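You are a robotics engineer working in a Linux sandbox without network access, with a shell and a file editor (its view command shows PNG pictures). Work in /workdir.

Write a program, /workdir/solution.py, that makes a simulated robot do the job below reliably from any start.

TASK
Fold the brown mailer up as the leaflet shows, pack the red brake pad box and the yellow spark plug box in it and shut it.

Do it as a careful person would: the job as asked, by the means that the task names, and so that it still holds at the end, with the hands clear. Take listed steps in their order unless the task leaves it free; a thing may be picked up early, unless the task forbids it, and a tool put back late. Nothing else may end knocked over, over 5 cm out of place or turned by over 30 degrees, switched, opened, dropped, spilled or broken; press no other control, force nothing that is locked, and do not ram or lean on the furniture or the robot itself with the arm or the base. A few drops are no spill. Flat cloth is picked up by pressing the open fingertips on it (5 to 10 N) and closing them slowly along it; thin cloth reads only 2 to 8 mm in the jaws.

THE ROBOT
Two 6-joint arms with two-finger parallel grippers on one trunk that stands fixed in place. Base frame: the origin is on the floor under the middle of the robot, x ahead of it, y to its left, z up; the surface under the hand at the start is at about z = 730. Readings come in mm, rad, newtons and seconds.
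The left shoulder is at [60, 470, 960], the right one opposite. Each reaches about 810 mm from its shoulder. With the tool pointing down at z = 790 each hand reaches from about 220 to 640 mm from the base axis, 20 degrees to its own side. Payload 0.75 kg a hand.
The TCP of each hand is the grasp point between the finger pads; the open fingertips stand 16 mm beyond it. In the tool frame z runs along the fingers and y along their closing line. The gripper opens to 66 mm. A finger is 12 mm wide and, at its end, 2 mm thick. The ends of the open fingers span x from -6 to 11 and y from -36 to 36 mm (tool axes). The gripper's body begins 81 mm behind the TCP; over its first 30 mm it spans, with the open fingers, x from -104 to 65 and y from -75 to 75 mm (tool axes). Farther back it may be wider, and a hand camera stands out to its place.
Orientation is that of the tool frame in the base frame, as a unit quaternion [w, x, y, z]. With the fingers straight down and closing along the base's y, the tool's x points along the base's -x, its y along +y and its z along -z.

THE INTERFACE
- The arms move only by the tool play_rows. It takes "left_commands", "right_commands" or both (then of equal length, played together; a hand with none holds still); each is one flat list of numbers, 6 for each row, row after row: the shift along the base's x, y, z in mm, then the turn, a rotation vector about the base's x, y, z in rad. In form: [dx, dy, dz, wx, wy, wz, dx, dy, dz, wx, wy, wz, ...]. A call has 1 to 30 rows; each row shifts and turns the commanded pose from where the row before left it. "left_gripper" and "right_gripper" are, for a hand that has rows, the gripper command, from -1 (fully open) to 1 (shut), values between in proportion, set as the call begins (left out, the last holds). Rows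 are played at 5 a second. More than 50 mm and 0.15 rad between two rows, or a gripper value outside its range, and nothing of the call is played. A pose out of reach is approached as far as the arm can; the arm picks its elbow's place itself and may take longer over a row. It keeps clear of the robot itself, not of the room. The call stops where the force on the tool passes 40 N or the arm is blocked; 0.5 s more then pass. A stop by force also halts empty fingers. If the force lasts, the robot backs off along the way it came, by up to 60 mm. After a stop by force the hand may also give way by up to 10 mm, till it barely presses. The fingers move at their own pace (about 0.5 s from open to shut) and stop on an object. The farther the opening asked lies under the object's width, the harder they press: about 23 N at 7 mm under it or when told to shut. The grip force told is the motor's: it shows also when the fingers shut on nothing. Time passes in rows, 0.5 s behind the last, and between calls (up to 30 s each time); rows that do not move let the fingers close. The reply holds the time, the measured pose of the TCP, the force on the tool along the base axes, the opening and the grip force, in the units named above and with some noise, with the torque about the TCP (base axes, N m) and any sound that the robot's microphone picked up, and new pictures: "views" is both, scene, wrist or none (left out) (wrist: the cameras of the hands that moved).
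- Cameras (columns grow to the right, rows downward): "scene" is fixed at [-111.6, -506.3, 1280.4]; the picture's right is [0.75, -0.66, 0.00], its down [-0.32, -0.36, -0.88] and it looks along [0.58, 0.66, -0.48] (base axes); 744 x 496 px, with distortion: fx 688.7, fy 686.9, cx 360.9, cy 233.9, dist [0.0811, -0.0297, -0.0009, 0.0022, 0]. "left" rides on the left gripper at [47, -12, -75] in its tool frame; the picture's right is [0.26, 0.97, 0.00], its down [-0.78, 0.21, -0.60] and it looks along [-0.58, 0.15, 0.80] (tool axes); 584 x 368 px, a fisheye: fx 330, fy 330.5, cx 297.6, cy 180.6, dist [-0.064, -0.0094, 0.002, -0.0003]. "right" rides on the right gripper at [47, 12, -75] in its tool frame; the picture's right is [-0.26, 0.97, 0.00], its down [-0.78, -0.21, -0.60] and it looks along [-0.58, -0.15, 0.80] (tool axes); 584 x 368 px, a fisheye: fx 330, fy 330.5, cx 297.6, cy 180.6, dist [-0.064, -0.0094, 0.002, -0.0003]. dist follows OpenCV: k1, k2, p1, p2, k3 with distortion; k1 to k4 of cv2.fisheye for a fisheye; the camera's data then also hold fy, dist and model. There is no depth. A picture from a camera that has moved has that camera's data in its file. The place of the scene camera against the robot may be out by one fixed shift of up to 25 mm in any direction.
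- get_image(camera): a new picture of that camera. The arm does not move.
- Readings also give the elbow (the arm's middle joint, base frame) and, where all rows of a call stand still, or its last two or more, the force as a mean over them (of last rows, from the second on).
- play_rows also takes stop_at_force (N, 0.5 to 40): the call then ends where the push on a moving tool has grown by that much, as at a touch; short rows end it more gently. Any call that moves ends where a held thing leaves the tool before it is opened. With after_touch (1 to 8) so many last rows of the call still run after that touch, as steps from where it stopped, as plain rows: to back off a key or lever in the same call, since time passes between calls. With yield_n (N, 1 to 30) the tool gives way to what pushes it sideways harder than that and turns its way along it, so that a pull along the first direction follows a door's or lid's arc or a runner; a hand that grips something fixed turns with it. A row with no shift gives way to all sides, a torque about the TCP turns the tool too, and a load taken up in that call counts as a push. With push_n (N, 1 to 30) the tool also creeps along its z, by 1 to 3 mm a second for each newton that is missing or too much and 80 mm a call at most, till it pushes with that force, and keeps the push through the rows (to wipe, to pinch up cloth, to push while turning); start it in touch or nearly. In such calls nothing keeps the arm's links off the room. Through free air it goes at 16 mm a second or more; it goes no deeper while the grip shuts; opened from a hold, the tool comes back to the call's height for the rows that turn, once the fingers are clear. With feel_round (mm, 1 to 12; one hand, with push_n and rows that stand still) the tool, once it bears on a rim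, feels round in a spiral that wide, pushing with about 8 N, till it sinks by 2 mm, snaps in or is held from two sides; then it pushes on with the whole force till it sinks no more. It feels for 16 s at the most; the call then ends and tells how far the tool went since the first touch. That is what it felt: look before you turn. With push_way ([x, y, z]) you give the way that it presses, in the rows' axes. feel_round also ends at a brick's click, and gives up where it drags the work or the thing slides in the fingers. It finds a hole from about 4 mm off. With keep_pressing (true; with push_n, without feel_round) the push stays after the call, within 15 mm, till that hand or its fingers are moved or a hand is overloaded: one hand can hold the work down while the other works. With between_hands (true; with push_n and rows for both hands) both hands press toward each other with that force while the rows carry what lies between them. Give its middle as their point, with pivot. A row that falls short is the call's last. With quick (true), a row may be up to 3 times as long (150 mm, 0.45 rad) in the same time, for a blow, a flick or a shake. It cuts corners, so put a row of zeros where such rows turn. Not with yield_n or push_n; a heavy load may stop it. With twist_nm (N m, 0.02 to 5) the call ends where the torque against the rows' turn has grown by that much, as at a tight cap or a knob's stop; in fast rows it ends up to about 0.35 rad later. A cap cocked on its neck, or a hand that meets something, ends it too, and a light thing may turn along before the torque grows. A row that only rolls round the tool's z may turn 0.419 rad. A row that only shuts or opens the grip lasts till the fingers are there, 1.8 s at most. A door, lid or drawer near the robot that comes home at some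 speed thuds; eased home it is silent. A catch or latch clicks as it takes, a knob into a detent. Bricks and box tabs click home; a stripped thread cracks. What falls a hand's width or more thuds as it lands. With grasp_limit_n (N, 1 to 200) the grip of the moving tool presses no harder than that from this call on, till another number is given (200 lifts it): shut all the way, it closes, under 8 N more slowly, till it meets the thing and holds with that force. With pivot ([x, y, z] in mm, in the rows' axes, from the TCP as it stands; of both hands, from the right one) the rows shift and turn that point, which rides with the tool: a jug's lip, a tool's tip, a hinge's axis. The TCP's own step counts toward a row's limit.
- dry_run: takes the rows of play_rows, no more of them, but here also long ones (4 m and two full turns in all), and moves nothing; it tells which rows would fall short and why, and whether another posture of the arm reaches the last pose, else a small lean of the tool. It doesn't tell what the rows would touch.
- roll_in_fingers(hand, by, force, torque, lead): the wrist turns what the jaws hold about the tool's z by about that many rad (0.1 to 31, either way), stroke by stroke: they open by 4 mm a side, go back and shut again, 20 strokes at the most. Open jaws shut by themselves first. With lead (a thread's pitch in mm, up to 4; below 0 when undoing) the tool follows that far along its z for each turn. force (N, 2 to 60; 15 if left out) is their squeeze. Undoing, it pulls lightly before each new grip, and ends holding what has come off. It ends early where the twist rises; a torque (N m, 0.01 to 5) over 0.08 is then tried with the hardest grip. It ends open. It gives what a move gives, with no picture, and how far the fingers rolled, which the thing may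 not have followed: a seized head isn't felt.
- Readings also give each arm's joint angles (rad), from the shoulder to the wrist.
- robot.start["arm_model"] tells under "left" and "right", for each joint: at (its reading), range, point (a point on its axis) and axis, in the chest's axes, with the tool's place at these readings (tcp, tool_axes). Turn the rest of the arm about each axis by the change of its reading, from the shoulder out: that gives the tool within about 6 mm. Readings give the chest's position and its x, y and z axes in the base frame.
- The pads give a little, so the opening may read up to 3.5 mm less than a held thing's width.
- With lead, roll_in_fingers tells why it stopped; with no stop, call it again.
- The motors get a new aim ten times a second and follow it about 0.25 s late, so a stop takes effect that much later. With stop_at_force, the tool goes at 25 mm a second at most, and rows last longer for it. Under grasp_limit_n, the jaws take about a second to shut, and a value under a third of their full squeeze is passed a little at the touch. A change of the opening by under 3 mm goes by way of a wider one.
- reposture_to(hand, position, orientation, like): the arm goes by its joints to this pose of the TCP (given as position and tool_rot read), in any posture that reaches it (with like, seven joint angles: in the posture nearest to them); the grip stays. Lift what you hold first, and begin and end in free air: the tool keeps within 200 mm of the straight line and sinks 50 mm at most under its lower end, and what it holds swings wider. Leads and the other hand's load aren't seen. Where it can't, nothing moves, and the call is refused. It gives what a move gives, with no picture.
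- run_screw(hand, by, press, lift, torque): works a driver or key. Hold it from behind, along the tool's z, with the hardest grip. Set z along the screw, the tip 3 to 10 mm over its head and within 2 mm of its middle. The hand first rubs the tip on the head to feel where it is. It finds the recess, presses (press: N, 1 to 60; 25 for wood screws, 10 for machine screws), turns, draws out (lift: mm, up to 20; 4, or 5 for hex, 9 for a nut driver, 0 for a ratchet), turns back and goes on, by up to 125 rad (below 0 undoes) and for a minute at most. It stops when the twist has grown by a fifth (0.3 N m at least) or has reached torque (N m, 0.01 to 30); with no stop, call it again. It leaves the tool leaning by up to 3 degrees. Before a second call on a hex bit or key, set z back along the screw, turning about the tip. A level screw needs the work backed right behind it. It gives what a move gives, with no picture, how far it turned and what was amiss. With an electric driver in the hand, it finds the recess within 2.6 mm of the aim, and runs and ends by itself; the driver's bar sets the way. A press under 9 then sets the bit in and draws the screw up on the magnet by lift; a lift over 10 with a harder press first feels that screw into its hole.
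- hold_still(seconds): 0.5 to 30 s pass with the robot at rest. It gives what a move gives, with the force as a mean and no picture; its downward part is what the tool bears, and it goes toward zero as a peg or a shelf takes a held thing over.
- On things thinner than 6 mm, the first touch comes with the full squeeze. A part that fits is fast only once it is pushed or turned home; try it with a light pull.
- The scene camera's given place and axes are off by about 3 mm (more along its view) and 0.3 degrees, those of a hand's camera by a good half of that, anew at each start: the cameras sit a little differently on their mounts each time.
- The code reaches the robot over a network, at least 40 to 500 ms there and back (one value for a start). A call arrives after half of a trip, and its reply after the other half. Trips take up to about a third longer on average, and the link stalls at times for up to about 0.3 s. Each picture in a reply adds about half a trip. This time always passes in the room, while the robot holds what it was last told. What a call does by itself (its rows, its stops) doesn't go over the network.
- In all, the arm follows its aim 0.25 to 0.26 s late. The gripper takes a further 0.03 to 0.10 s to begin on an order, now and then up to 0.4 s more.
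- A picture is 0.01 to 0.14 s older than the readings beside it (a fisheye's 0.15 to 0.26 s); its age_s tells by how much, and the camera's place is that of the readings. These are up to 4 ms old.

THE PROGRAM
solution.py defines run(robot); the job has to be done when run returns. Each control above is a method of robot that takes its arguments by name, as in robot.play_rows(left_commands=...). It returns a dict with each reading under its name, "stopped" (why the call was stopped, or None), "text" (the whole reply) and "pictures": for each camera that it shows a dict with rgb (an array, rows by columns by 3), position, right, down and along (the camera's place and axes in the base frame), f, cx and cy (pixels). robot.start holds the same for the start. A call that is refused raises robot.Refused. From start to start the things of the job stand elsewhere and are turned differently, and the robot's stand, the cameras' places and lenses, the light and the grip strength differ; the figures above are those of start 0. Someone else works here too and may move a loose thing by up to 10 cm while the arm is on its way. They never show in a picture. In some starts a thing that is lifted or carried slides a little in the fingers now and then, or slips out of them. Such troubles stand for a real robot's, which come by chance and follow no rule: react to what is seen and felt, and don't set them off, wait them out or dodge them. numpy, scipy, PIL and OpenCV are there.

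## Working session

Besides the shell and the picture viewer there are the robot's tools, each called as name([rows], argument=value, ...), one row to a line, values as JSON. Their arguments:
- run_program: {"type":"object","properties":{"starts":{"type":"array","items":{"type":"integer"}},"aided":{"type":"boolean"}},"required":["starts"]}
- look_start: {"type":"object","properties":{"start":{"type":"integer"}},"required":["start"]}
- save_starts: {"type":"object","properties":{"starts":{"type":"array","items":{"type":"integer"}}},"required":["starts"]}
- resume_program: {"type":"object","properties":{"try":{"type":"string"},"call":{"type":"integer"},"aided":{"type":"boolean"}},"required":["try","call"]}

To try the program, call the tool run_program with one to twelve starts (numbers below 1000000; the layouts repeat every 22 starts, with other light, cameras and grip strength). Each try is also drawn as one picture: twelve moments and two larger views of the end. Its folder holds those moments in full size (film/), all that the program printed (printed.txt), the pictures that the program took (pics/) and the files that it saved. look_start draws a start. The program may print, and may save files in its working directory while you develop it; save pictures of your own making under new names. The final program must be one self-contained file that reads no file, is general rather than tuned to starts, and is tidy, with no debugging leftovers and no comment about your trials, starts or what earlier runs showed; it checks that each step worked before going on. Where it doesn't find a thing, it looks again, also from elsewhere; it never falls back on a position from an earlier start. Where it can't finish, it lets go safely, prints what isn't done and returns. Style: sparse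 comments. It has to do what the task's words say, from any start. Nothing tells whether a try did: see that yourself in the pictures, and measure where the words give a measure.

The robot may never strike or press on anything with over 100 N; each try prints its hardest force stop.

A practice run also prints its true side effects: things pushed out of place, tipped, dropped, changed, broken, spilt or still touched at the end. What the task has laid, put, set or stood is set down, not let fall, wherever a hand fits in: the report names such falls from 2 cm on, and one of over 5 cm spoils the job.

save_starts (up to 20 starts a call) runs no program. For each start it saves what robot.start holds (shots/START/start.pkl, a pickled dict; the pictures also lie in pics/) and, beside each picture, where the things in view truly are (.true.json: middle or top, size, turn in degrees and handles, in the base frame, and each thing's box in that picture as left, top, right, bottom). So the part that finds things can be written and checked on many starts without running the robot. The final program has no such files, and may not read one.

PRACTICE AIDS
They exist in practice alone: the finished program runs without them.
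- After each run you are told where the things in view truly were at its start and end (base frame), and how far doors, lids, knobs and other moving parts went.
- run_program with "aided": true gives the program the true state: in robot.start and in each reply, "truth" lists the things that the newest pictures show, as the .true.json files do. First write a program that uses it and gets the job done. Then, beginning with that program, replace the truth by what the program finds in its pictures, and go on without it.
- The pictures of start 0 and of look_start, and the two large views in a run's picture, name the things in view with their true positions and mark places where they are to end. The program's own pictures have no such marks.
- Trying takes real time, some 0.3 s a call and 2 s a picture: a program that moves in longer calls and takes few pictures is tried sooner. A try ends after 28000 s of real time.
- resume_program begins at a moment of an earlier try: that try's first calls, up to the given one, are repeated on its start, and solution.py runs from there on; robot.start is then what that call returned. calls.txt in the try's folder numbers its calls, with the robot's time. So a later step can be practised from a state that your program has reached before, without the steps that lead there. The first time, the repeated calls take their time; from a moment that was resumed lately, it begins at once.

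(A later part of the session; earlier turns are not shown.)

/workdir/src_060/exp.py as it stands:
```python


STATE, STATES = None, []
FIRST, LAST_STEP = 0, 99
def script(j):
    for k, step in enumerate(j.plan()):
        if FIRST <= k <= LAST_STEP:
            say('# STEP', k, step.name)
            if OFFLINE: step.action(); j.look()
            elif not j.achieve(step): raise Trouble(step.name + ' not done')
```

```bash
cd /workdir && sed -n 1,420p src/steps.py
```

```text
def grip_for(opening):
    return 1 - opening / 33


def lean(u, v):
    """The way up the fingers, leaning by these angles (degrees) toward u and v."""
    return unit((np.tan(np.radians(u)), np.tan(np.radians(v)), 1))


def heading(degrees):
    return rot(np.radians(degrees) * EZ) @ EX


def flat(x, y, yaw):
    return pose(rot(np.radians(yaw) * EZ), (x, y, TABLE))


def yaw_of(M):
    return np.degrees(np.arctan2(M[1, 0] - M[0, 1], M[0, 0] + M[1, 1]))


def level(M, point):
    """The frame on the table that agrees with M in heading and in where the point lies."""
    return flat(*(apply(M, point) - apply(flat(0, 0, yaw_of(M)), point))[:2], yaw_of(M))


def ramp(x, a, b):
    return float(np.clip((x - a) / (b - a), 0, 1))


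def on_panel(name, point, angles):
    return apply(panel_poses(angles)[name], point)


def finger(tip, shaft, other, opening, flip):
    """The pose that puts one fingertip at tip; the other finger lies toward other."""
    z = -unit(shaft)
    y = unit(other - np.dot(other, z) * z)
    return pose(np.stack([np.cross(flip * y, z), flip * y, z], 1), tip + y * (opening / 2 + 0.5))


def across(s, w, z, tilt, opening=0, camera=1):
    """A pose at the side wall with the inner fingertip w out from the middle, leaning outward by tilt."""
    return finger(vec(-3, s * w, z), lean(-13 if camera > 0 else -5, s * tilt), s * EY, opening, -s * camera)


def tool(tip, shaft, camera):
    return pose(axes(-unit(shaft), camera), tip)


def resting(point, toward, tilt, flip):
    """Both fingertips on the card, the hand leaning toward a heading; flip 1 has the camera on the lower side."""
    t = np.radians(tilt)
    return tool((*point, CARD + 4.5 * np.sin(t)), np.sin(t) * heading(toward) + np.cos(t) * EZ, flip * heading(toward))


def lid_root(hand, back, lid):
    return panel_poses({'back': back, 'lid': lid})['lid'] @ tool((120, hand.sign * 72, CARD / 2), heading(70 * hand.sign), -EX)


def backed(T, d):
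    return moved(T, -d * T[:3, 2])


def vantage(hand, target, shaft, side, height):
    """The pose, this high over the table, from which a hand's camera sees the target between its open fingers."""
    R = axes(-unit(shaft), side)
    ray, eye = R @ vec(-0.42, 0.11 * hand.sign, 0.9), R @ vec(44.5, -12 * hand.sign, -91)
    return pose(R, target - eye + ray * (TABLE + height + eye[2] - target[2]) / ray[2])


# Lean ahead, lean outward, heading of the camera and height of the poses that calibrate an arm.
SURVEY = ((-15, -10, 180, 150), (10, 15, 225, 110), (-15, 55, 315, 110), (-15, 55, 315, 190), (-15, 55, 225, 190),
          (10, 55, 180, 190), (-35, 15, 45, 190), (-35, -10, 315, 110), (10, 15, 0, 110), (10, 15, 90, 150))
# Sizes of each box as it may lie, its spot on the mailer's floor (u, v, heading) and the hand's lean away from the side wall.
BOXES = {'red': (((70, 46, 22), (70, 22, 46)), (4, -43, 180), 8), 'yellow': (((86, 24, 22),), (-6, 27, -90), 12)}
SEARCH = ((420, -230, 250), (520, -230, 250), (400, -340, 215), (330, -180, 215), (480, -340, 180), (450, -120, 270))
WALLS = {'front': -1, 'back': 1}
# Angles of lid and tuck, and the fingertip's place on the tuck, as the tuck is steered in.
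TUCKING = ((38, 90, 36), (42, 108, 36), (47, 120, 36), (54, 120, 36), (61, 118, 35), (68, 108, 29))
GRASP = tool((0, 0, 9), lean(20, 0), -EX)
OPENING = vec((-48, -85, 58), (48, -85, 58), (48, 85, 58), (-48, 85, 58))
MIDDLE = flat(378, 30, 4)
Step = namedtuple('Step', 'name action least check', defaults=[lambda: True])


class Job:
    def __init__(self, rig):
        self.rig, self.L, self.R = rig, rig.left, rig.right
        self.M, self.angles = flat(320, 30, 0), dict.fromkeys(CREASES, 0)
        self.seen, self.shots, self.clicks_before, self.pressed, self.edge = dict(self.angles), [], {}, set(), None

    def at(self, hand, T, force=(0, 0, 0)):
        return hand.pressing(self.M @ T, self.M[:3, :3] @ force)

    def obstacles(self, hand):
        panels = [apply(self.M, P) for P in contours(self.angles, 3)]
        other = self.L if hand is self.R else self.R
        return np.vstack(panels + [(P + P.mean(0)) / 2 for P in panels] + [apply(other.aim, CORNERS)])

    def route(self, hand, goal, *beyond):
        """The path to goal, with the detour that leaves the most room."""
        obstacles, best = self.obstacles(hand), (np.inf, None)
        for u, v, z in sorted(product((0, -50), (0, 60, 120), (0, 50, 110)), key=np.linalg.norm):
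            detour = self.M[:3, :3] @ (u, hand.sign * v, z)
            if np.linalg.norm(detour) > best[0]:
                break
            points = [moved(hand.aim, detour), moved(goal, detour), goal] if detour.any() else [goal]
            cost = crowding(hand, swings(hand, points), obstacles) + np.linalg.norm(detour)
            best = min(best, (cost, points), key=lambda way: way[0])
        return swings(hand, best[1] + list(beyond))

    def travel(self, hand, *points, opening=None, **options):
        self.rig.play({hand: self.route(hand, *points)}, None if opening is None else {hand: grip_for(opening)}, [hand], **options)

    def shoot(self, hand, *points):
        self.travel(hand, *points, opening=66, still=2, views='wrist')
        return Shot(hand, self.rig.reply['pictures'][hand.name])

    def sight(self, hand):
        """Pictures of the flat blank from many sides, each with the place of the camera against it."""
        s, sightings = hand.sign, []
        for ahead, out, side, height in SURVEY:
            shot = self.shoot(hand, vantage(hand, vec(365, 20 + 40 * s, TABLE), lean(ahead, s * out), heading(s * side), height))
            M = search([shot], self.M, {}, 120)
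            found = resect(shot, M)
            if found:
                self.M = M
                sightings.append((shot, *found))
        self.park(hand)
        if len(sightings) < 6:
            raise Trouble('the flat mailer is not seen well')
        return sightings

    def survey(self):
        """Calibrates both arms on the flat blank and finds the table's left edge."""
        self.park(self.R)
        sightings = self.sight(self.L) + self.sight(self.R)
        self.M, misfit = calibrate(sightings, self.M)
        for hand in self.rig.hands:
            hand.aim = hand.now
        if misfit > 7:
            raise Trouble('the pictures of the flat mailer disagree')
        for shot, _, _ in sightings:
            shot.camera = shot.hand.model.camera(shot.reading, shot.given)
        self.edge = table_edge([shot for shot, _, _ in sightings])

    def outlook(self, hand, out=175, ahead=-30):
        s = hand.sign
        return flat(*self.M[:2, 3], np.clip(yaw_of(self.M), -8, 8)) @ tool((ahead, s * max(out, 30 - s * self.M[1, 3]), 190), lean(0, 5 * s), s * EY)

    def park(self, hand):
        self.travel(hand, self.outlook(hand, 265))

    def look(self, doubt=()):
        """Measures the mailer's place and creases; looks from elsewhere if the pictures don't fit."""
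        best = (0.58,)
        for out, ahead in ((175, -30), (215, -60), (160, 0)):
            hands = sorted(self.rig.hands, key=lambda hand: hand.aim[2, 3])
            shots = [self.shoot(hand, self.outlook(hand, out, ahead)) for hand in hands]
            for names, span in ((doubt, 30), (CREASES, 120)):
                if best[0] < 0.84:
                    fit = track(shots, self.M, (self.angles, self.seen), names, span)
                    if fit[0] > best[0] + 0.02:
                        best, self.M, self.shots = fit, fit[1], shots
            if best[0] > 0.75:
                break
        if len(best) == 1:
            raise Trouble('the mailer is not found')
        self.angles, self.seen = best[2], dict(best[2])

    def withdraw(self):
        """Lets go and backs off with every hand that is near the table."""
        self.rig.relax()
        for hand in sorted(self.rig.hands, key=lambda hand: (hand.holding, hand.now[2, 3])):
            if hand.now[2, 3] < TABLE + 175:
                with suppress(Trouble):
                    self.rig.go(hand, hand.aim, grip=grip_for(np.clip(hand.opening + 12, 38, 66)), grasp_limit_n=200, still=3)
                    self.rig.go(hand, backed(hand.aim, 60), moved(backed(hand.aim, 70), 40 * EZ), step=15, free=True)

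    def pinch(self, hand, T):
        self.rig.go(hand, T, step=11, free=True)
        self.rig.go(hand, T, grip=1, still=5)
        if not hand.holding:
            raise Trouble('the jaws shut on nothing')

    def press(self, hand, T, force, opening=60):
        T = hand.rest = self.M @ T
        self.travel(hand, moved(T, 110 * EZ), moved(T, 25 * EZ), opening=opening)
        self.rig.go(hand, moved(T, 7 * EZ), step=8, free=True)
        return self.rig.go(hand, T, hand.pressing(T, -force * EZ), step=4)

    def unpress(self, hand):
        self.rig.go(hand, hand.rest, moved(hand.rest, 10 * EZ), step=5)
        self.rig.go(hand, moved(hand.rest, 110 * EZ), free=True)

    def drag(self, shift):
        """Slides the blank under two fingertips."""
        L, T = self.L, resting((35, 40), 0, 0, -1) if self.angles['back'] < 15 else resting((-25, 40), 0, 0, 1)
        self.press(L, T, 8)
        poses = line(L.rest, moved(L.rest, shift), 10)
        self.rig.go(L, *[L.pressing(P, 4.5 * unit(shift) - 8 * EZ) for P in [L.rest] + poses], L.pressing(poses[-1], -8 * EZ), step=12)
        self.M, L.rest = moved(self.M, shift), poses[-1]
        self.unpress(L)

    def overhang(self, wall):
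        """Brings the wall's left ear out over the table's edge."""
        for _ in range(5):
            x, out = self.M[0, 3], apply(self.M, (WALLS[wall] * 84, 116, 0))[1] - self.edge
            ahead = np.clip(325 + 1.2 * yaw_of(self.M), 298, max(x, 330)) - x if self.angles['back'] < 15 else 0
            if self.angles[wall] > 25 or 6 < out < 32 and abs(ahead) < 25:
                return
            self.drag(vec(ahead, 18 - out, 0))
            self.look()
        raise Trouble('the blank does not slide')

    def take_ear(self, wall):
        """Pinches the wall's left ear from the side; gives the hand's pose for a place of the mailer and an angle of the wall."""
        L, k, ear = self.L, WALLS[wall], 'left %s ear' % wall
        skew = np.clip(15 + 0.4 * k * yaw_of(self.M), 10, 30)
        grasp = pose(axes(-heading(90 - skew * k), k * EX), (85 * k, 119, CARD / 2))
        at = lambda M, a: M @ panel_poses({wall: a, ear: np.interp(a, (30, 110, 150), (14, 0, -18))})[ear] @ grasp
        T = moved(at(self.M, max(0, self.angles[wall])), -5 * EZ)
        self.travel(L, moved(T, vec(0, 70, 90)), moved(T, 55 * EY), opening=44)
        self.pinch(L, T)
        return at

    def drop_ear(self):
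        self.rig.go(self.L, self.L.aim, grip=grip_for(30), still=3)
        self.rig.go(self.L, backed(self.L.aim, 50), free=True)

    def straighten(self):
        L, at, goal = self.L, self.take_ear('back'), flat(325, self.edge - 100, 0)
        self.rig.go(L, *[at(M, 3) for M in line(self.M, goal, 10, 0.05)], moved(at(goal, 0), -3 * EZ))
        self.M = goal
        self.drop_ear()
        self.rig.go(L, moved(L.aim, 90 * EZ), free=True)

    def stand_wall(self, wall):
        """Lifts a wall by its ear, carries the blank ahead and bends the wall far enough to stay upright."""
        L, goal = self.L, flat(392, self.edge - 102, 0)
        self.overhang(wall)
        if abs(yaw_of(self.M)) > 13 and self.angles['back'] < 15:
            self.straighten()
            self.look()
            self.overhang(wall)
        at, first = self.take_ear(wall), max(0, self.angles[wall])
        frames = line(self.M, goal, 12, 0.06)
        rises = [first + 22 + max(0, M[0, 3] - self.M[0, 3]) / 3.2 for M in frames]
        self.rig.go(L, *[at(self.M, first + a) for a in (6, 12, 18)], *map(at, frames, rises))
        self.M = goal
        self.rig.go(L, *[at(goal, a) for a in (*np.arange(rises[-1] + 6, 121, 6), *np.linspace(124, 151, 7))])
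        self.angles[wall] = 83
        self.rig.wait(12)
        self.rig.go(L, *[at(goal, a) for a in np.linspace(145, 90, 10)])
        self.drop_ear()

    def hold(self, hand, tilt, w=40):
        """Pinches the front wall from above, leaning to the hand's own side."""
        s = hand.sign
        hand.grasp = tool((-WALL_U, s * w, 38), lean(0, s * tilt), s * EY)
        T = self.M @ hand.grasp
        self.travel(hand, moved(backed(T, 60), 60 * EZ), backed(T, 45), opening=36)
        self.pinch(hand, T)

    def hold_back(self, hand):
        """Pinches the root of the lid from the side."""
        T = self.M @ lid_root(hand, self.angles['back'], 0)
        self.travel(hand, moved(backed(T, 95), 30 * EZ), backed(T, 95), opening=40)
        self.pinch(hand, T)

    def set_back(self, hand, back, lid, force=0):
        hand.grasp = lid_root(hand, back, lid)
        self.bear(hand, force)
        self.angles['back'] = back

    def bear(self, hand, force=9):
        """Presses the pinched mailer onto the table; the hand's reading then tells where it stands."""
        self.rig.go(hand, self.at(hand, hand.grasp, -force * EZ), step=3, turn=0.05)
        if hand.now[2, 3] < TABLE + hand.grasp[2, 3] - 8:
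            raise Trouble('the %s hand has slid down the wall' % hand.name)
        if force:
            self.M = level(hand.now @ inv(hand.grasp), hand.grasp[:3, 3])

    def let_go(self, hand):
        self.bear(hand, 2)
        self.rig.go(hand, hand.aim, grip=grip_for(24), still=3)
        self.rig.go(hand, backed(hand.aim, 50), moved(backed(hand.aim, 70), vec(0, 40 * hand.sign, 30)), free=True)

    def carry(self, hand, goal):
        self.rig.go(hand, *[moved(M @ hand.grasp, 2 * EZ) for M in line(self.M, goal, 12, 0.05)], goal @ hand.grasp)
        self.M = goal

    def fold_ear(self, hand, wall):
        s, k, ear = hand.sign, WALLS[wall], '%s %s ear' % (hand.name, wall)

        def at(a, rho=37, off=5):
            upright = 89 if wall == 'front' else self.angles['back'] - 6 * ramp(a, 90, 150)
            tip = on_panel(ear, (k * (WALL_U + 27), s * (EAR_V + rho), -off), {wall: upright, ear: a})
            ahead = np.interp(a, (20, 120, 155), (-10, -7, 1) if wall == 'front' else (10, -27, -27))
            return self.M @ tool(tip, lean(ahead, s * 54), k * EX)
        first = at(0, 35, 22)
        self.travel(hand, moved(backed(first, 60), 30 * EZ), backed(first, 40), opening=0)
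        self.rig.go(hand, first, step=15, free=True)
        self.rig.go(hand, *[at(a, 37 - 5 * ramp(a, 90, 140)) for a in np.linspace(0, 156, 15)])
        self.angles[ear] = 87
        self.rig.wait(10)
        self.pressed.add(ear)
        self.rig.go(hand, *[at(a) for a in (135, 115, 100, 85)], backed(at(75), 70), free=True)

    def fold_ears(self, hand, holder):
        self.park(hand)
        self.hold(holder, *((45, 60) if holder is self.R else (40, 45)))
        self.carry(holder, flat(380, min(132 + 8 * holder.sign, self.edge - 95), 0))
        self.bear(holder)
        for wall in self.open_ears(hand):
            self.fold_ear(hand, wall)
        self.let_go(holder)

    def open_ears(self, hand):
        ears = {wall: '%s %s ear' % (hand.name, wall) for wall in WALLS}
        return [wall for wall, ear in ears.items() if ear not in self.pressed or self.angles[ear] < 65]

    def hold_side(self, hand, forward=False):
        """Pinches a side wall from above and brings a strayed box back; forward keeps the hand clear of wing and tuck."""
        s = hand.sign
        hand.grasp = tool((-20, s * 90, 46), lean(-36, 0), -EX) if forward else tool((0, s * 90, 38), lean(-12, 0), EX)
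        T = self.M @ hand.grasp
        self.travel(hand, backed(T, 110), backed(T, 45), opening=44)
        self.pinch(hand, T)
        if abs(yaw_of(self.M)) > 7 or np.linalg.norm((self.M - MIDDLE)[:2, 3]) > 45:
            self.carry(hand, MIDDLE)

    def raise_flap(self, hand, holder, goal):
        """The holder tips the box so that a finger gets under the side flap and stands it up."""
        s = hand.sign

        def under(a, tilt, rho=102):
            c, n = np.cos(np.radians(a)), np.sin(np.radians(a))
            return across(s, SIDE_V + rho * c + 3 * n, CARD / 2 + rho * n - 3 * c, tilt, camera=-1)

        def tilted(a):
            R, p = rot(np.radians(a) * s * EX), vec(0, -s * 95, 0)
            return self.M @ pose(R, p - R @ p + a / 3 * EZ)

        def both(frames, poses, **options):
            return self.rig.play({holder: [M @ holder.grasp for M in frames], hand: [M @ T for M, T in zip(frames, poses)]}, **options)
        self.rig.go(holder, *[tilted(a) @ holder.grasp for a in np.linspace(2, 13, 6)])
        first = tilted(13) @ under(-18, 58, 112)
        self.travel(hand, moved(first, self.M[:3, :3] @ (0, s * 45, 80)), moved(first, self.M[:3, :3] @ (0, s * 35, 10)), opening=0)
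        self.rig.go(hand, first, step=12, free=True)
        t = np.linspace(0, 1, 9)[1:]
        both([tilted(13 - 13 * x) for x in t], [under(-18 + 48 * x, 58 - 13 * x, 112 - 10 * x) for x in t])
        self.bear(holder)
        self.rig.go(hand, *[self.M @ under(a, 45) for a in np.linspace(36, 90, 10)], free=True)
        self.angles[hand.name + ' outer'] = 90
        if goal is not self.M:
            self.bear(holder, 0)
            frames, self.M = line(self.M, goal, 12, 0.05), goal
            both(frames, [under(90, 45)] * len(frames))
            self.bear(holder)

    def roll_in(self, hand, hook):
        """One fingertip rolls the inner wall down while the other finger keeps the outer wall upright."""
        s, side, go = hand.sign, hand.name, self.rig.go
        at = lambda *a: self.M @ across(s, *a)

        def over(bend, opening, outer=90, off=0):
            (c, n), (w, z) = heading(bend + outer - 90)[:2], 59.5 * heading(outer)[:2]
            return at(91 + w - 36 * n + (5 + off) * c, 1.5 + z + 36 * c + (4 + off) * n, 20, opening)
        if hook:
            first = over(hook[0], 56, hook[1], 14)
            self.travel(hand, backed(first, 50), first, opening=56)
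            go(hand, *[over(bend, 56, outer) for bend, outer in (*np.linspace(hook, (110, 62), 5), *np.linspace((108, 66), (100, 90), 6))], step=6)
        else:
            self.rig.play({hand: swing(hand, hand.aim, over(0, 0))}, free=[hand])
            go(hand, over(10, 28), grip=grip_for(28), step=8)
            go(hand, over(20, 56), grip=grip_for(56), step=8)
            go(hand, *[over(bend, 56) for bend in np.linspace(30, 100, 8)])
        self.angles.update({side + ' outer': 90, side + ' top': 90, side + ' inner': 90})
        for stage in ((60, 55, 20, 40), (69, 52, 20, 29), (75, 48, 20, 22), (67, 38, 10, 28), (61, 26, 4, 31), (65, 17, 0, 26), (68, 12, 0, 23)):
            go(hand, at(*stage), step=4, grip=grip_for(stage[3]), still=1)
        go(hand, at(83, 15, 0, 9), grip=1, still=5)
        for again in (True, False):
            go(hand, hand.aim, grip=1, grasp_limit_n=8, still=4)
            go(hand, hand.pressing(at(85, 3, 0, 9), -16 * EZ), step=2, still=1)
            go(hand, hand.now, step=8, still=1)
            if self.latched(side) or not again:
                break
            go(hand, hand.aim, at(84, 18, 0, 9), grip=grip_for(13), step=4)
        go(hand, hand.aim, grip=grip_for(26), grasp_limit_n=200, still=3)
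        go(hand, backed(hand.aim, 70), free=True)

    def seat(self, hand):
        """Presses the top of a side wall with the back of a finger, so that the tab clicks home."""
        T = self.M @ across(hand.sign, 76, 60, 50)
        self.travel(hand, moved(T, 22 * EZ), opening=0)
        self.rig.go(hand, T, hand.pressing(T, -14 * EZ), step=3, still=2)
        self.pressed.add(hand.name + ' top')
        self.rig.go(hand, T, moved(T, 30 * EZ), step=10, free=True)

    def roll_first(self, hand, holder, hook):
        """The holder keeps the wings out of the rising flap's way, and the back wall upright while the flap is rolled in."""
        self.hold_back(holder)
        if not hook:
            self.set_back(holder, 82, -2)
            self.raise_flap(hand, holder, MIDDLE)
        self.set_back(holder, 88.5, -4, 9)
        self.roll_in(hand, hook)
        self.seat(hand)
        self.set_back(holder, 89, -14, 2)

    def roll_second(self, hand, holder, hook):
        self.hold_side(holder)
        if hook:
            self.bear(holder)
        else:
            self.raise_flap(hand, holder, self.M)
```

```bash
cd /workdir && sed -n 420,650p src/steps.py; cat src/exp.py
```

```text
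            self.raise_flap(hand, holder, self.M)
        self.roll_in(hand, hook)
        self.seat(hand)

    def close_side(self, hand, holder):
        """Goes on from how the side flap is found: flat, half rolled into a hook, or rolled in but not latched."""
        outer, top, inner = (self.angles[hand.name + part] for part in (' outer', ' top', ' inner'))
        self.clicks_before.setdefault(hand.name, self.rig.clicks)
        self.park(hand)
        if outer > 80:
            return self.seat(hand)
        roll = self.roll_first if hand is self.R else self.roll_second
        roll(hand, holder, (min(top + inner, 100), outer) if outer > 30 and top + inner > 45 else None)
        self.let_go(holder)

    def latched(self, side):
        return self.rig.clicks > self.clicks_before[side]

    def approach(self, colour):
        """Finds a box and brings the right hand over it; gives the pose that grips its long sides, and its width."""
        R, sizes = self.R, BOXES[colour][0]
        for x, y, side in SEARCH:
            shot = self.shoot(R, vantage(R, vec(x, y, TABLE), EZ, heading(side), 160))
            found = find_box(shot, colour, sizes)
            for _ in range(3):
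                if not found:
                    break
                place, size = found
                obstacles = np.vstack([self.obstacles(R), neighbours(shot, place, size)])
                ways = [(place @ pose(rot(np.radians(turn + skew) * EZ) @ rot(np.radians(a) * EX) @ GRASP[:3, :3], GRASP[:3, 3]), abs(a) + 1.5 * abs(skew))
                        for turn in (0, 180) for a in range(-12, 13, 4) for skew in range(-15, 16, 5)]
                T = min(ways, key=lambda way: crowding(R, [way[0], moved(way[0], 85 * EZ)], obstacles) / 10 + way[1])[0]
                found = find_box(self.shoot(R, moved(T, 80 * EZ), moved(T, 55 * EZ)), colour, sizes)
                if found and found[1] == size and np.linalg.norm((found[0] - place)[:3, 3]) < 8 and abs(found[0][:3, 0] @ place[:3, 0]) > 0.99:
                    return moved(T, (found[0] - place)[:3, 3]), size[1]
        raise Trouble('the %s box is not found' % colour)

    def pack(self, colour):
        """Takes a small box by its long sides and sets it down on the mailer's floor."""
        R, go, (_, spot, roll) = self.R, self.rig.go, BOXES[colour]
        self.park(self.L)
        T, width = self.approach(colour)
        goal = self.M @ pose(rot(np.radians(spot[2]) * EZ) @ rot(np.radians(roll) * EX), (*spot[:2], CARD + width / 2 * np.sin(np.radians(roll)))) @ GRASP
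        near = lambda *d: moved(goal, self.M[:3, :3] @ d)
        go(R, moved(T, 40 * EZ), grip=grip_for(width + 16), still=1)
        go(R, T, step=10, free=True)
        go(R, T, grip=1, grasp_limit_n=18, still=7)
        if not width - 5 < R.opening < width + 11:
            raise Trouble('the %s box is not in the jaws' % colour)
        try:
            go(R, moved(T, 85 * EZ), step=20)
            self.travel(R, near(-22, 6, 95))
            go(R, near(0, 6, 30), near(0, 6, 6), step=10, free=True)
        except Trouble:
            if R.holding:
                self.put_back(T)
            raise
        go(R, goal, step=3)
        go(R, goal, grip=grip_for(R.opening + 7), grasp_limit_n=200, still=3)
        go(R, near(0, 0, 30), near(-22, 6, 95), step=12, free=True)

    def put_back(self, T):
        R = self.R
        self.rig.relax()
        self.rig.go(R, moved(R.aim, max(0, TABLE + 105 - R.aim[2, 3]) * EZ), step=15)
        self.travel(R, moved(T, 85 * EZ))
        self.rig.go(R, T, step=8)

    def contains(self, colour):
        return max(np.sum(shot.paint[colour] & shot.cover(self.M, [OPENING]).view(bool)) for shot in self.shots) > 300

    def fold_wing(self, hand):
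        """One finger pushes the wing round; then the jaws squeeze it toward the lid."""
        s, wing, go = hand.sign, hand.name + ' wing', self.rig.go

        def at(a, opening, rho=37, off=4):
            tip = on_panel(wing, (154, s * (WING_V + rho), -off), {**self.angles, wing: a}) - np.interp(a, (0, 30, 80, 120), (0, 14, 10, 0)) * EX
            return self.M @ finger(tip, lean(np.interp(a, (0, 30, 90), (10, -8, 0)), s * 58), EX, opening, -s)
        first = at(0, 44, 37, 20)
        self.travel(hand, moved(backed(first, 70), -70 * EX), backed(first, 70), opening=44)
        go(hand, first, step=15, free=True)
        for a in (15, 30, 45, 60, 75, 90, 105, 120):
            go(hand, at(a, 44, 39), step=6)
        for a, opening in ((132, 34), (144, 26), (152, 18)):
            go(hand, at(a, opening), grip=grip_for(opening), still=2)
        self.rig.wait(12)
        self.angles[wing] = 90
        go(hand, at(120, 44), at(100, 44), at(80, 44), backed(at(70, 44), 70), grip=grip_for(44), free=True)

    def fold_tuck(self, hand):
        s, go = hand.sign, self.rig.go
        grasp = tool((TUCK_U + 30, s * 66, CARD / 2), heading(s * 80), EX)

        def at(a):
            self.angles['tuck'] = a
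            return self.M @ panel_poses(self.angles)['tuck'] @ grasp
        T = at(self.angles['tuck'])
        self.travel(hand, backed(T, 70), opening=44)
        self.pinch(hand, T)
        go(hand, *[at(a) for a in np.linspace(8, 130, 18)])
        self.rig.wait(10)
        go(hand, *[at(a) for a in np.linspace(122, 76, 7)])
        go(hand, hand.aim, grip=grip_for(22), still=3)
        go(hand, backed(hand.aim, 80), free=True)

    def fold_flaps(self, hand, holder):
        """Folds this hand's wing of the lid, and the tuck if it is still straight."""
        self.steady(hand, holder)
        if self.angles['tuck'] < 60:
            self.fold_tuck(hand)
        if self.angles[hand.name + ' wing'] < 75:
            self.fold_wing(hand)
        self.let_go(holder)

    def steady(self, hand, holder):
        self.park(hand)
        self.hold_side(holder, True)
        self.bear(holder)

    def on_lid(self, hand, lid, slant, opening, side=12, off=0):
        """One fingertip on the outside of the lid, below the tuck's crease; the other finger lies in front."""
        self.angles['lid'] = lid
        tip = on_panel('lid', (TUCK_U - 36, -20 * hand.sign, -1 - off), self.angles)
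        ahead = rot(np.radians(slant + 90 - lid - self.angles['back']) * EY)
        return self.M @ finger(tip, ahead @ lean(0, hand.sign * side), ahead @ -EX, opening, -hand.sign)

    def crease_lid(self, hand, holder):
        """Leads the lid forward by its tuck; once the wings are in, the push is downward and needs no holder."""
        s, go = hand.sign, self.rig.go
        grasp = tool((TUCK_U + 30, s * 66, CARD / 2), heading(s * 95), EX)

        def at(lid, force=0, off=0):
            self.angles['lid'] = lid
            P = panel_poses(self.angles)
            return self.at(hand, P['tuck'] @ moved(grasp, -off * EZ), force * P['lid'][:3, 2])
        self.steady(hand, holder)
        T = at(self.angles['lid'], off=3)
        self.travel(hand, backed(T, 70), opening=24)
        self.pinch(hand, T)
        self.angles['back'] = 90
        for a in (10, 20):
            go(hand, at(a, 1), step=4)
        self.let_go(holder)
        for a in (28, 36, 45, 54, 60):
            go(hand, at(a, 0.7), step=4)
        self.rig.wait(10)
        go(hand, at(50), at(38), step=5)
        go(hand, at(38, off=3), grip=grip_for(18), still=3)
        go(hand, backed(hand.aim, 70), free=True)

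    def shut(self, hand, backer):
        """One fingertip brings the lid down while the other steers the tuck in; the backer keeps the box from sliding away."""
        go = self.rig.go

        def astride(lid, tuck, rho=36):
            self.angles['tuck'] = tuck
            t, off = np.radians(tuck), np.interp(lid, (54, 68), (4, 0))
            ahead, up = off + rho * np.sin(t) + 2.5 * (1 - np.cos(t)), 36 + rho * np.cos(t) + 2.5 * np.sin(t)
            opening = np.hypot(ahead, up)
            return self.on_lid(hand, lid, np.degrees(np.arctan2(up, ahead)), opening, np.interp(lid, (20, 60), (32, 12)), off), opening
        lid, tuck = self.angles['lid'], self.angles['tuck']
        stop = self.M @ tool((57, 50 * backer.sign, 32), lean(29, 52 * backer.sign), -EX)
        clear = moved(stop, self.M[:3, :3] @ (12, 10 * backer.sign, 8))
        self.travel(backer, backed(clear, 70), clear, opening=0)
        go(backer, stop, step=5)
        T, opening = astride(lid, tuck - 6)
        self.travel(hand, backed(T, 55), opening=min(66, opening))
        go(hand, T, step=10, free=True)
        for lower, *way in TUCKING:
            T, opening = astride(max(lid - 3, lower), *way)
            go(hand, T, grip=grip_for(opening), step=4, still=1)
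        go(hand, *[self.on_lid(hand, lid, slant, 50) for lid, slant in ((71, 60), (76, 80), (84, 98), (90, 108))], grip=grip_for(50), step=4)
        T = hand.aim
        if hand.now[2, 3] > T[2, 3] + 6.5:
            raise Trouble('the tuck has not gone in')
        go(hand, hand.pressing(T, -7 * EZ), step=3, still=3)
        self.rig.wait(15)
        go(hand, T, moved(T, 14 * EZ), step=2)
        go(hand, moved(T, 60 * EZ), moved(T, vec(0, 120 * hand.sign, 90)), step=20, free=True)
        go(backer, clear, backed(clear, 70), step=15, free=True)

    def square_up(self):
        """With the lid held down, pushes the front wall upright against the tuck."""
        L, at = self.L, lambda u: tool((u, 20, 48), lean(-18, 22), EY)
        T = self.M @ at(-68)
        self.travel(L, backed(T, 90), opening=0)
        self.press(self.R, tool((0, -35, 62), lean(0, -38), -EY), 9, 50)
        self.rig.go(L, T, step=8, free=True)
        self.rig.go(L, self.at(L, at(-55), 3 * EX), step=3)
        self.rig.wait(15)
        self.rig.go(L, T, backed(T, 60), step=8, free=True)
        self.unpress(self.R)

    def plan(self):
        """The leaflet's steps, each with the least crease angles that show it done."""
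        L, R = self.L, self.R
        steps = [Step('survey', self.survey, {})]
        steps += [Step(wall + ' wall', partial(self.stand_wall, wall), {wall: 65}) for wall in ('back', 'front')]
        steps += [Step(hand.name + ' ears', partial(self.fold_ears, hand, holder), {'%s %s ear' % (hand.name, wall): 65 for wall in WALLS},
                       lambda hand=hand: not self.open_ears(hand)) for hand, holder in ((L, R), (R, L))]
        steps += [Step(hand.name + ' side wall', partial(self.close_side, hand, holder), {hand.name + ' outer': 80, hand.name + ' top': 50, hand.name + ' inner': 50},
                       lambda side=hand.name: self.latched(side) and side + ' top' in self.pressed) for hand, holder in ((R, L), (L, R))]
        steps += [Step(colour + ' box', partial(self.pack, colour), {}, partial(self.contains, colour)) for colour in BOXES]
        steps += [Step(hand.name + ' wing and tuck', partial(self.fold_flaps, hand, holder), {hand.name + ' wing': 75, 'tuck': 60}) for hand, holder in ((R, L), (L, R))]
        return steps + [Step('lid crease', partial(self.crease_lid, L, R), {'lid': 22}),
                        Step('shutting the lid', partial(self.shut, L, R), {'lid': 82, 'tuck': 78}),
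                        Step('squaring the front', self.square_up, {'lid': 82, 'front': 84})]

    def attempt(self, name, action):
        try:
            action()
            return True
        except Trouble as trouble:
            print('%s: %s' % (name, trouble))
            self.withdraw()

    def achieve(self, step):
        """Works at a step until a fresh look shows it done; never goes on without having seen the mailer."""
        for _ in range(4):
            self.attempt(step.name, step.action)
            if self.edge is None:
                continue
            if not any(self.attempt(step.name, partial(self.look, list(step.least))) for _ in range(2)):
                break
            if all(self.angles[name] > a for name, a in step.least.items()) and step.check():
                return True
        return False


STATE, STATES = None, []
FIRST, LAST_STEP = 0, 99
def abort(rig): raise Trouble('injected')
def loose(rig): globals().update(GOOD=TUCKING, TUCKING=((42, 84, 36), (50, 90, 36), (57, 90, 36), (63, 90, 33), (68, 90, 28)))
def mend(rig): globals().update(TUCKING=GOOD)
def drop(rig): rig.go(rig.right, rig.right.aim, grip=-1, still=3); raise Trouble('injected drop')
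SAB = {('shut', 'l', 1): loose, ('shut', 'l', 4): mend}
PLAN = {155: {('roll_in', 'r', 7): abort}, 156: {('roll_in', 'l', 11): abort}, 161: SAB, 164: SAB, 167: {('roll_in', 'r', 12): abort}}
def script(j):
    if not OFFLINE: FAULTS.update(PLAN.get(int(os.getcwd().split('start')[-1]), {}))
    for k, step in enumerate(j.plan()):
        if FIRST <= k <= LAST_STEP:
            say('# STEP', k, step.name)
            if OFFLINE:
                if HOOK and 'side' in step.name:
                    n = step.name.split()[0]; j.angles.update({n + ' outer': HOOK[0], n + ' top': HOOK[1]}); j.M = flat(372, 38, HOOK[2])
                step.action(); j.look()
            elif not j.achieve(step): raise Trouble(step.name + ' not done')
HOOK = eval(os.environ.get('HOOK', 'None'))
```

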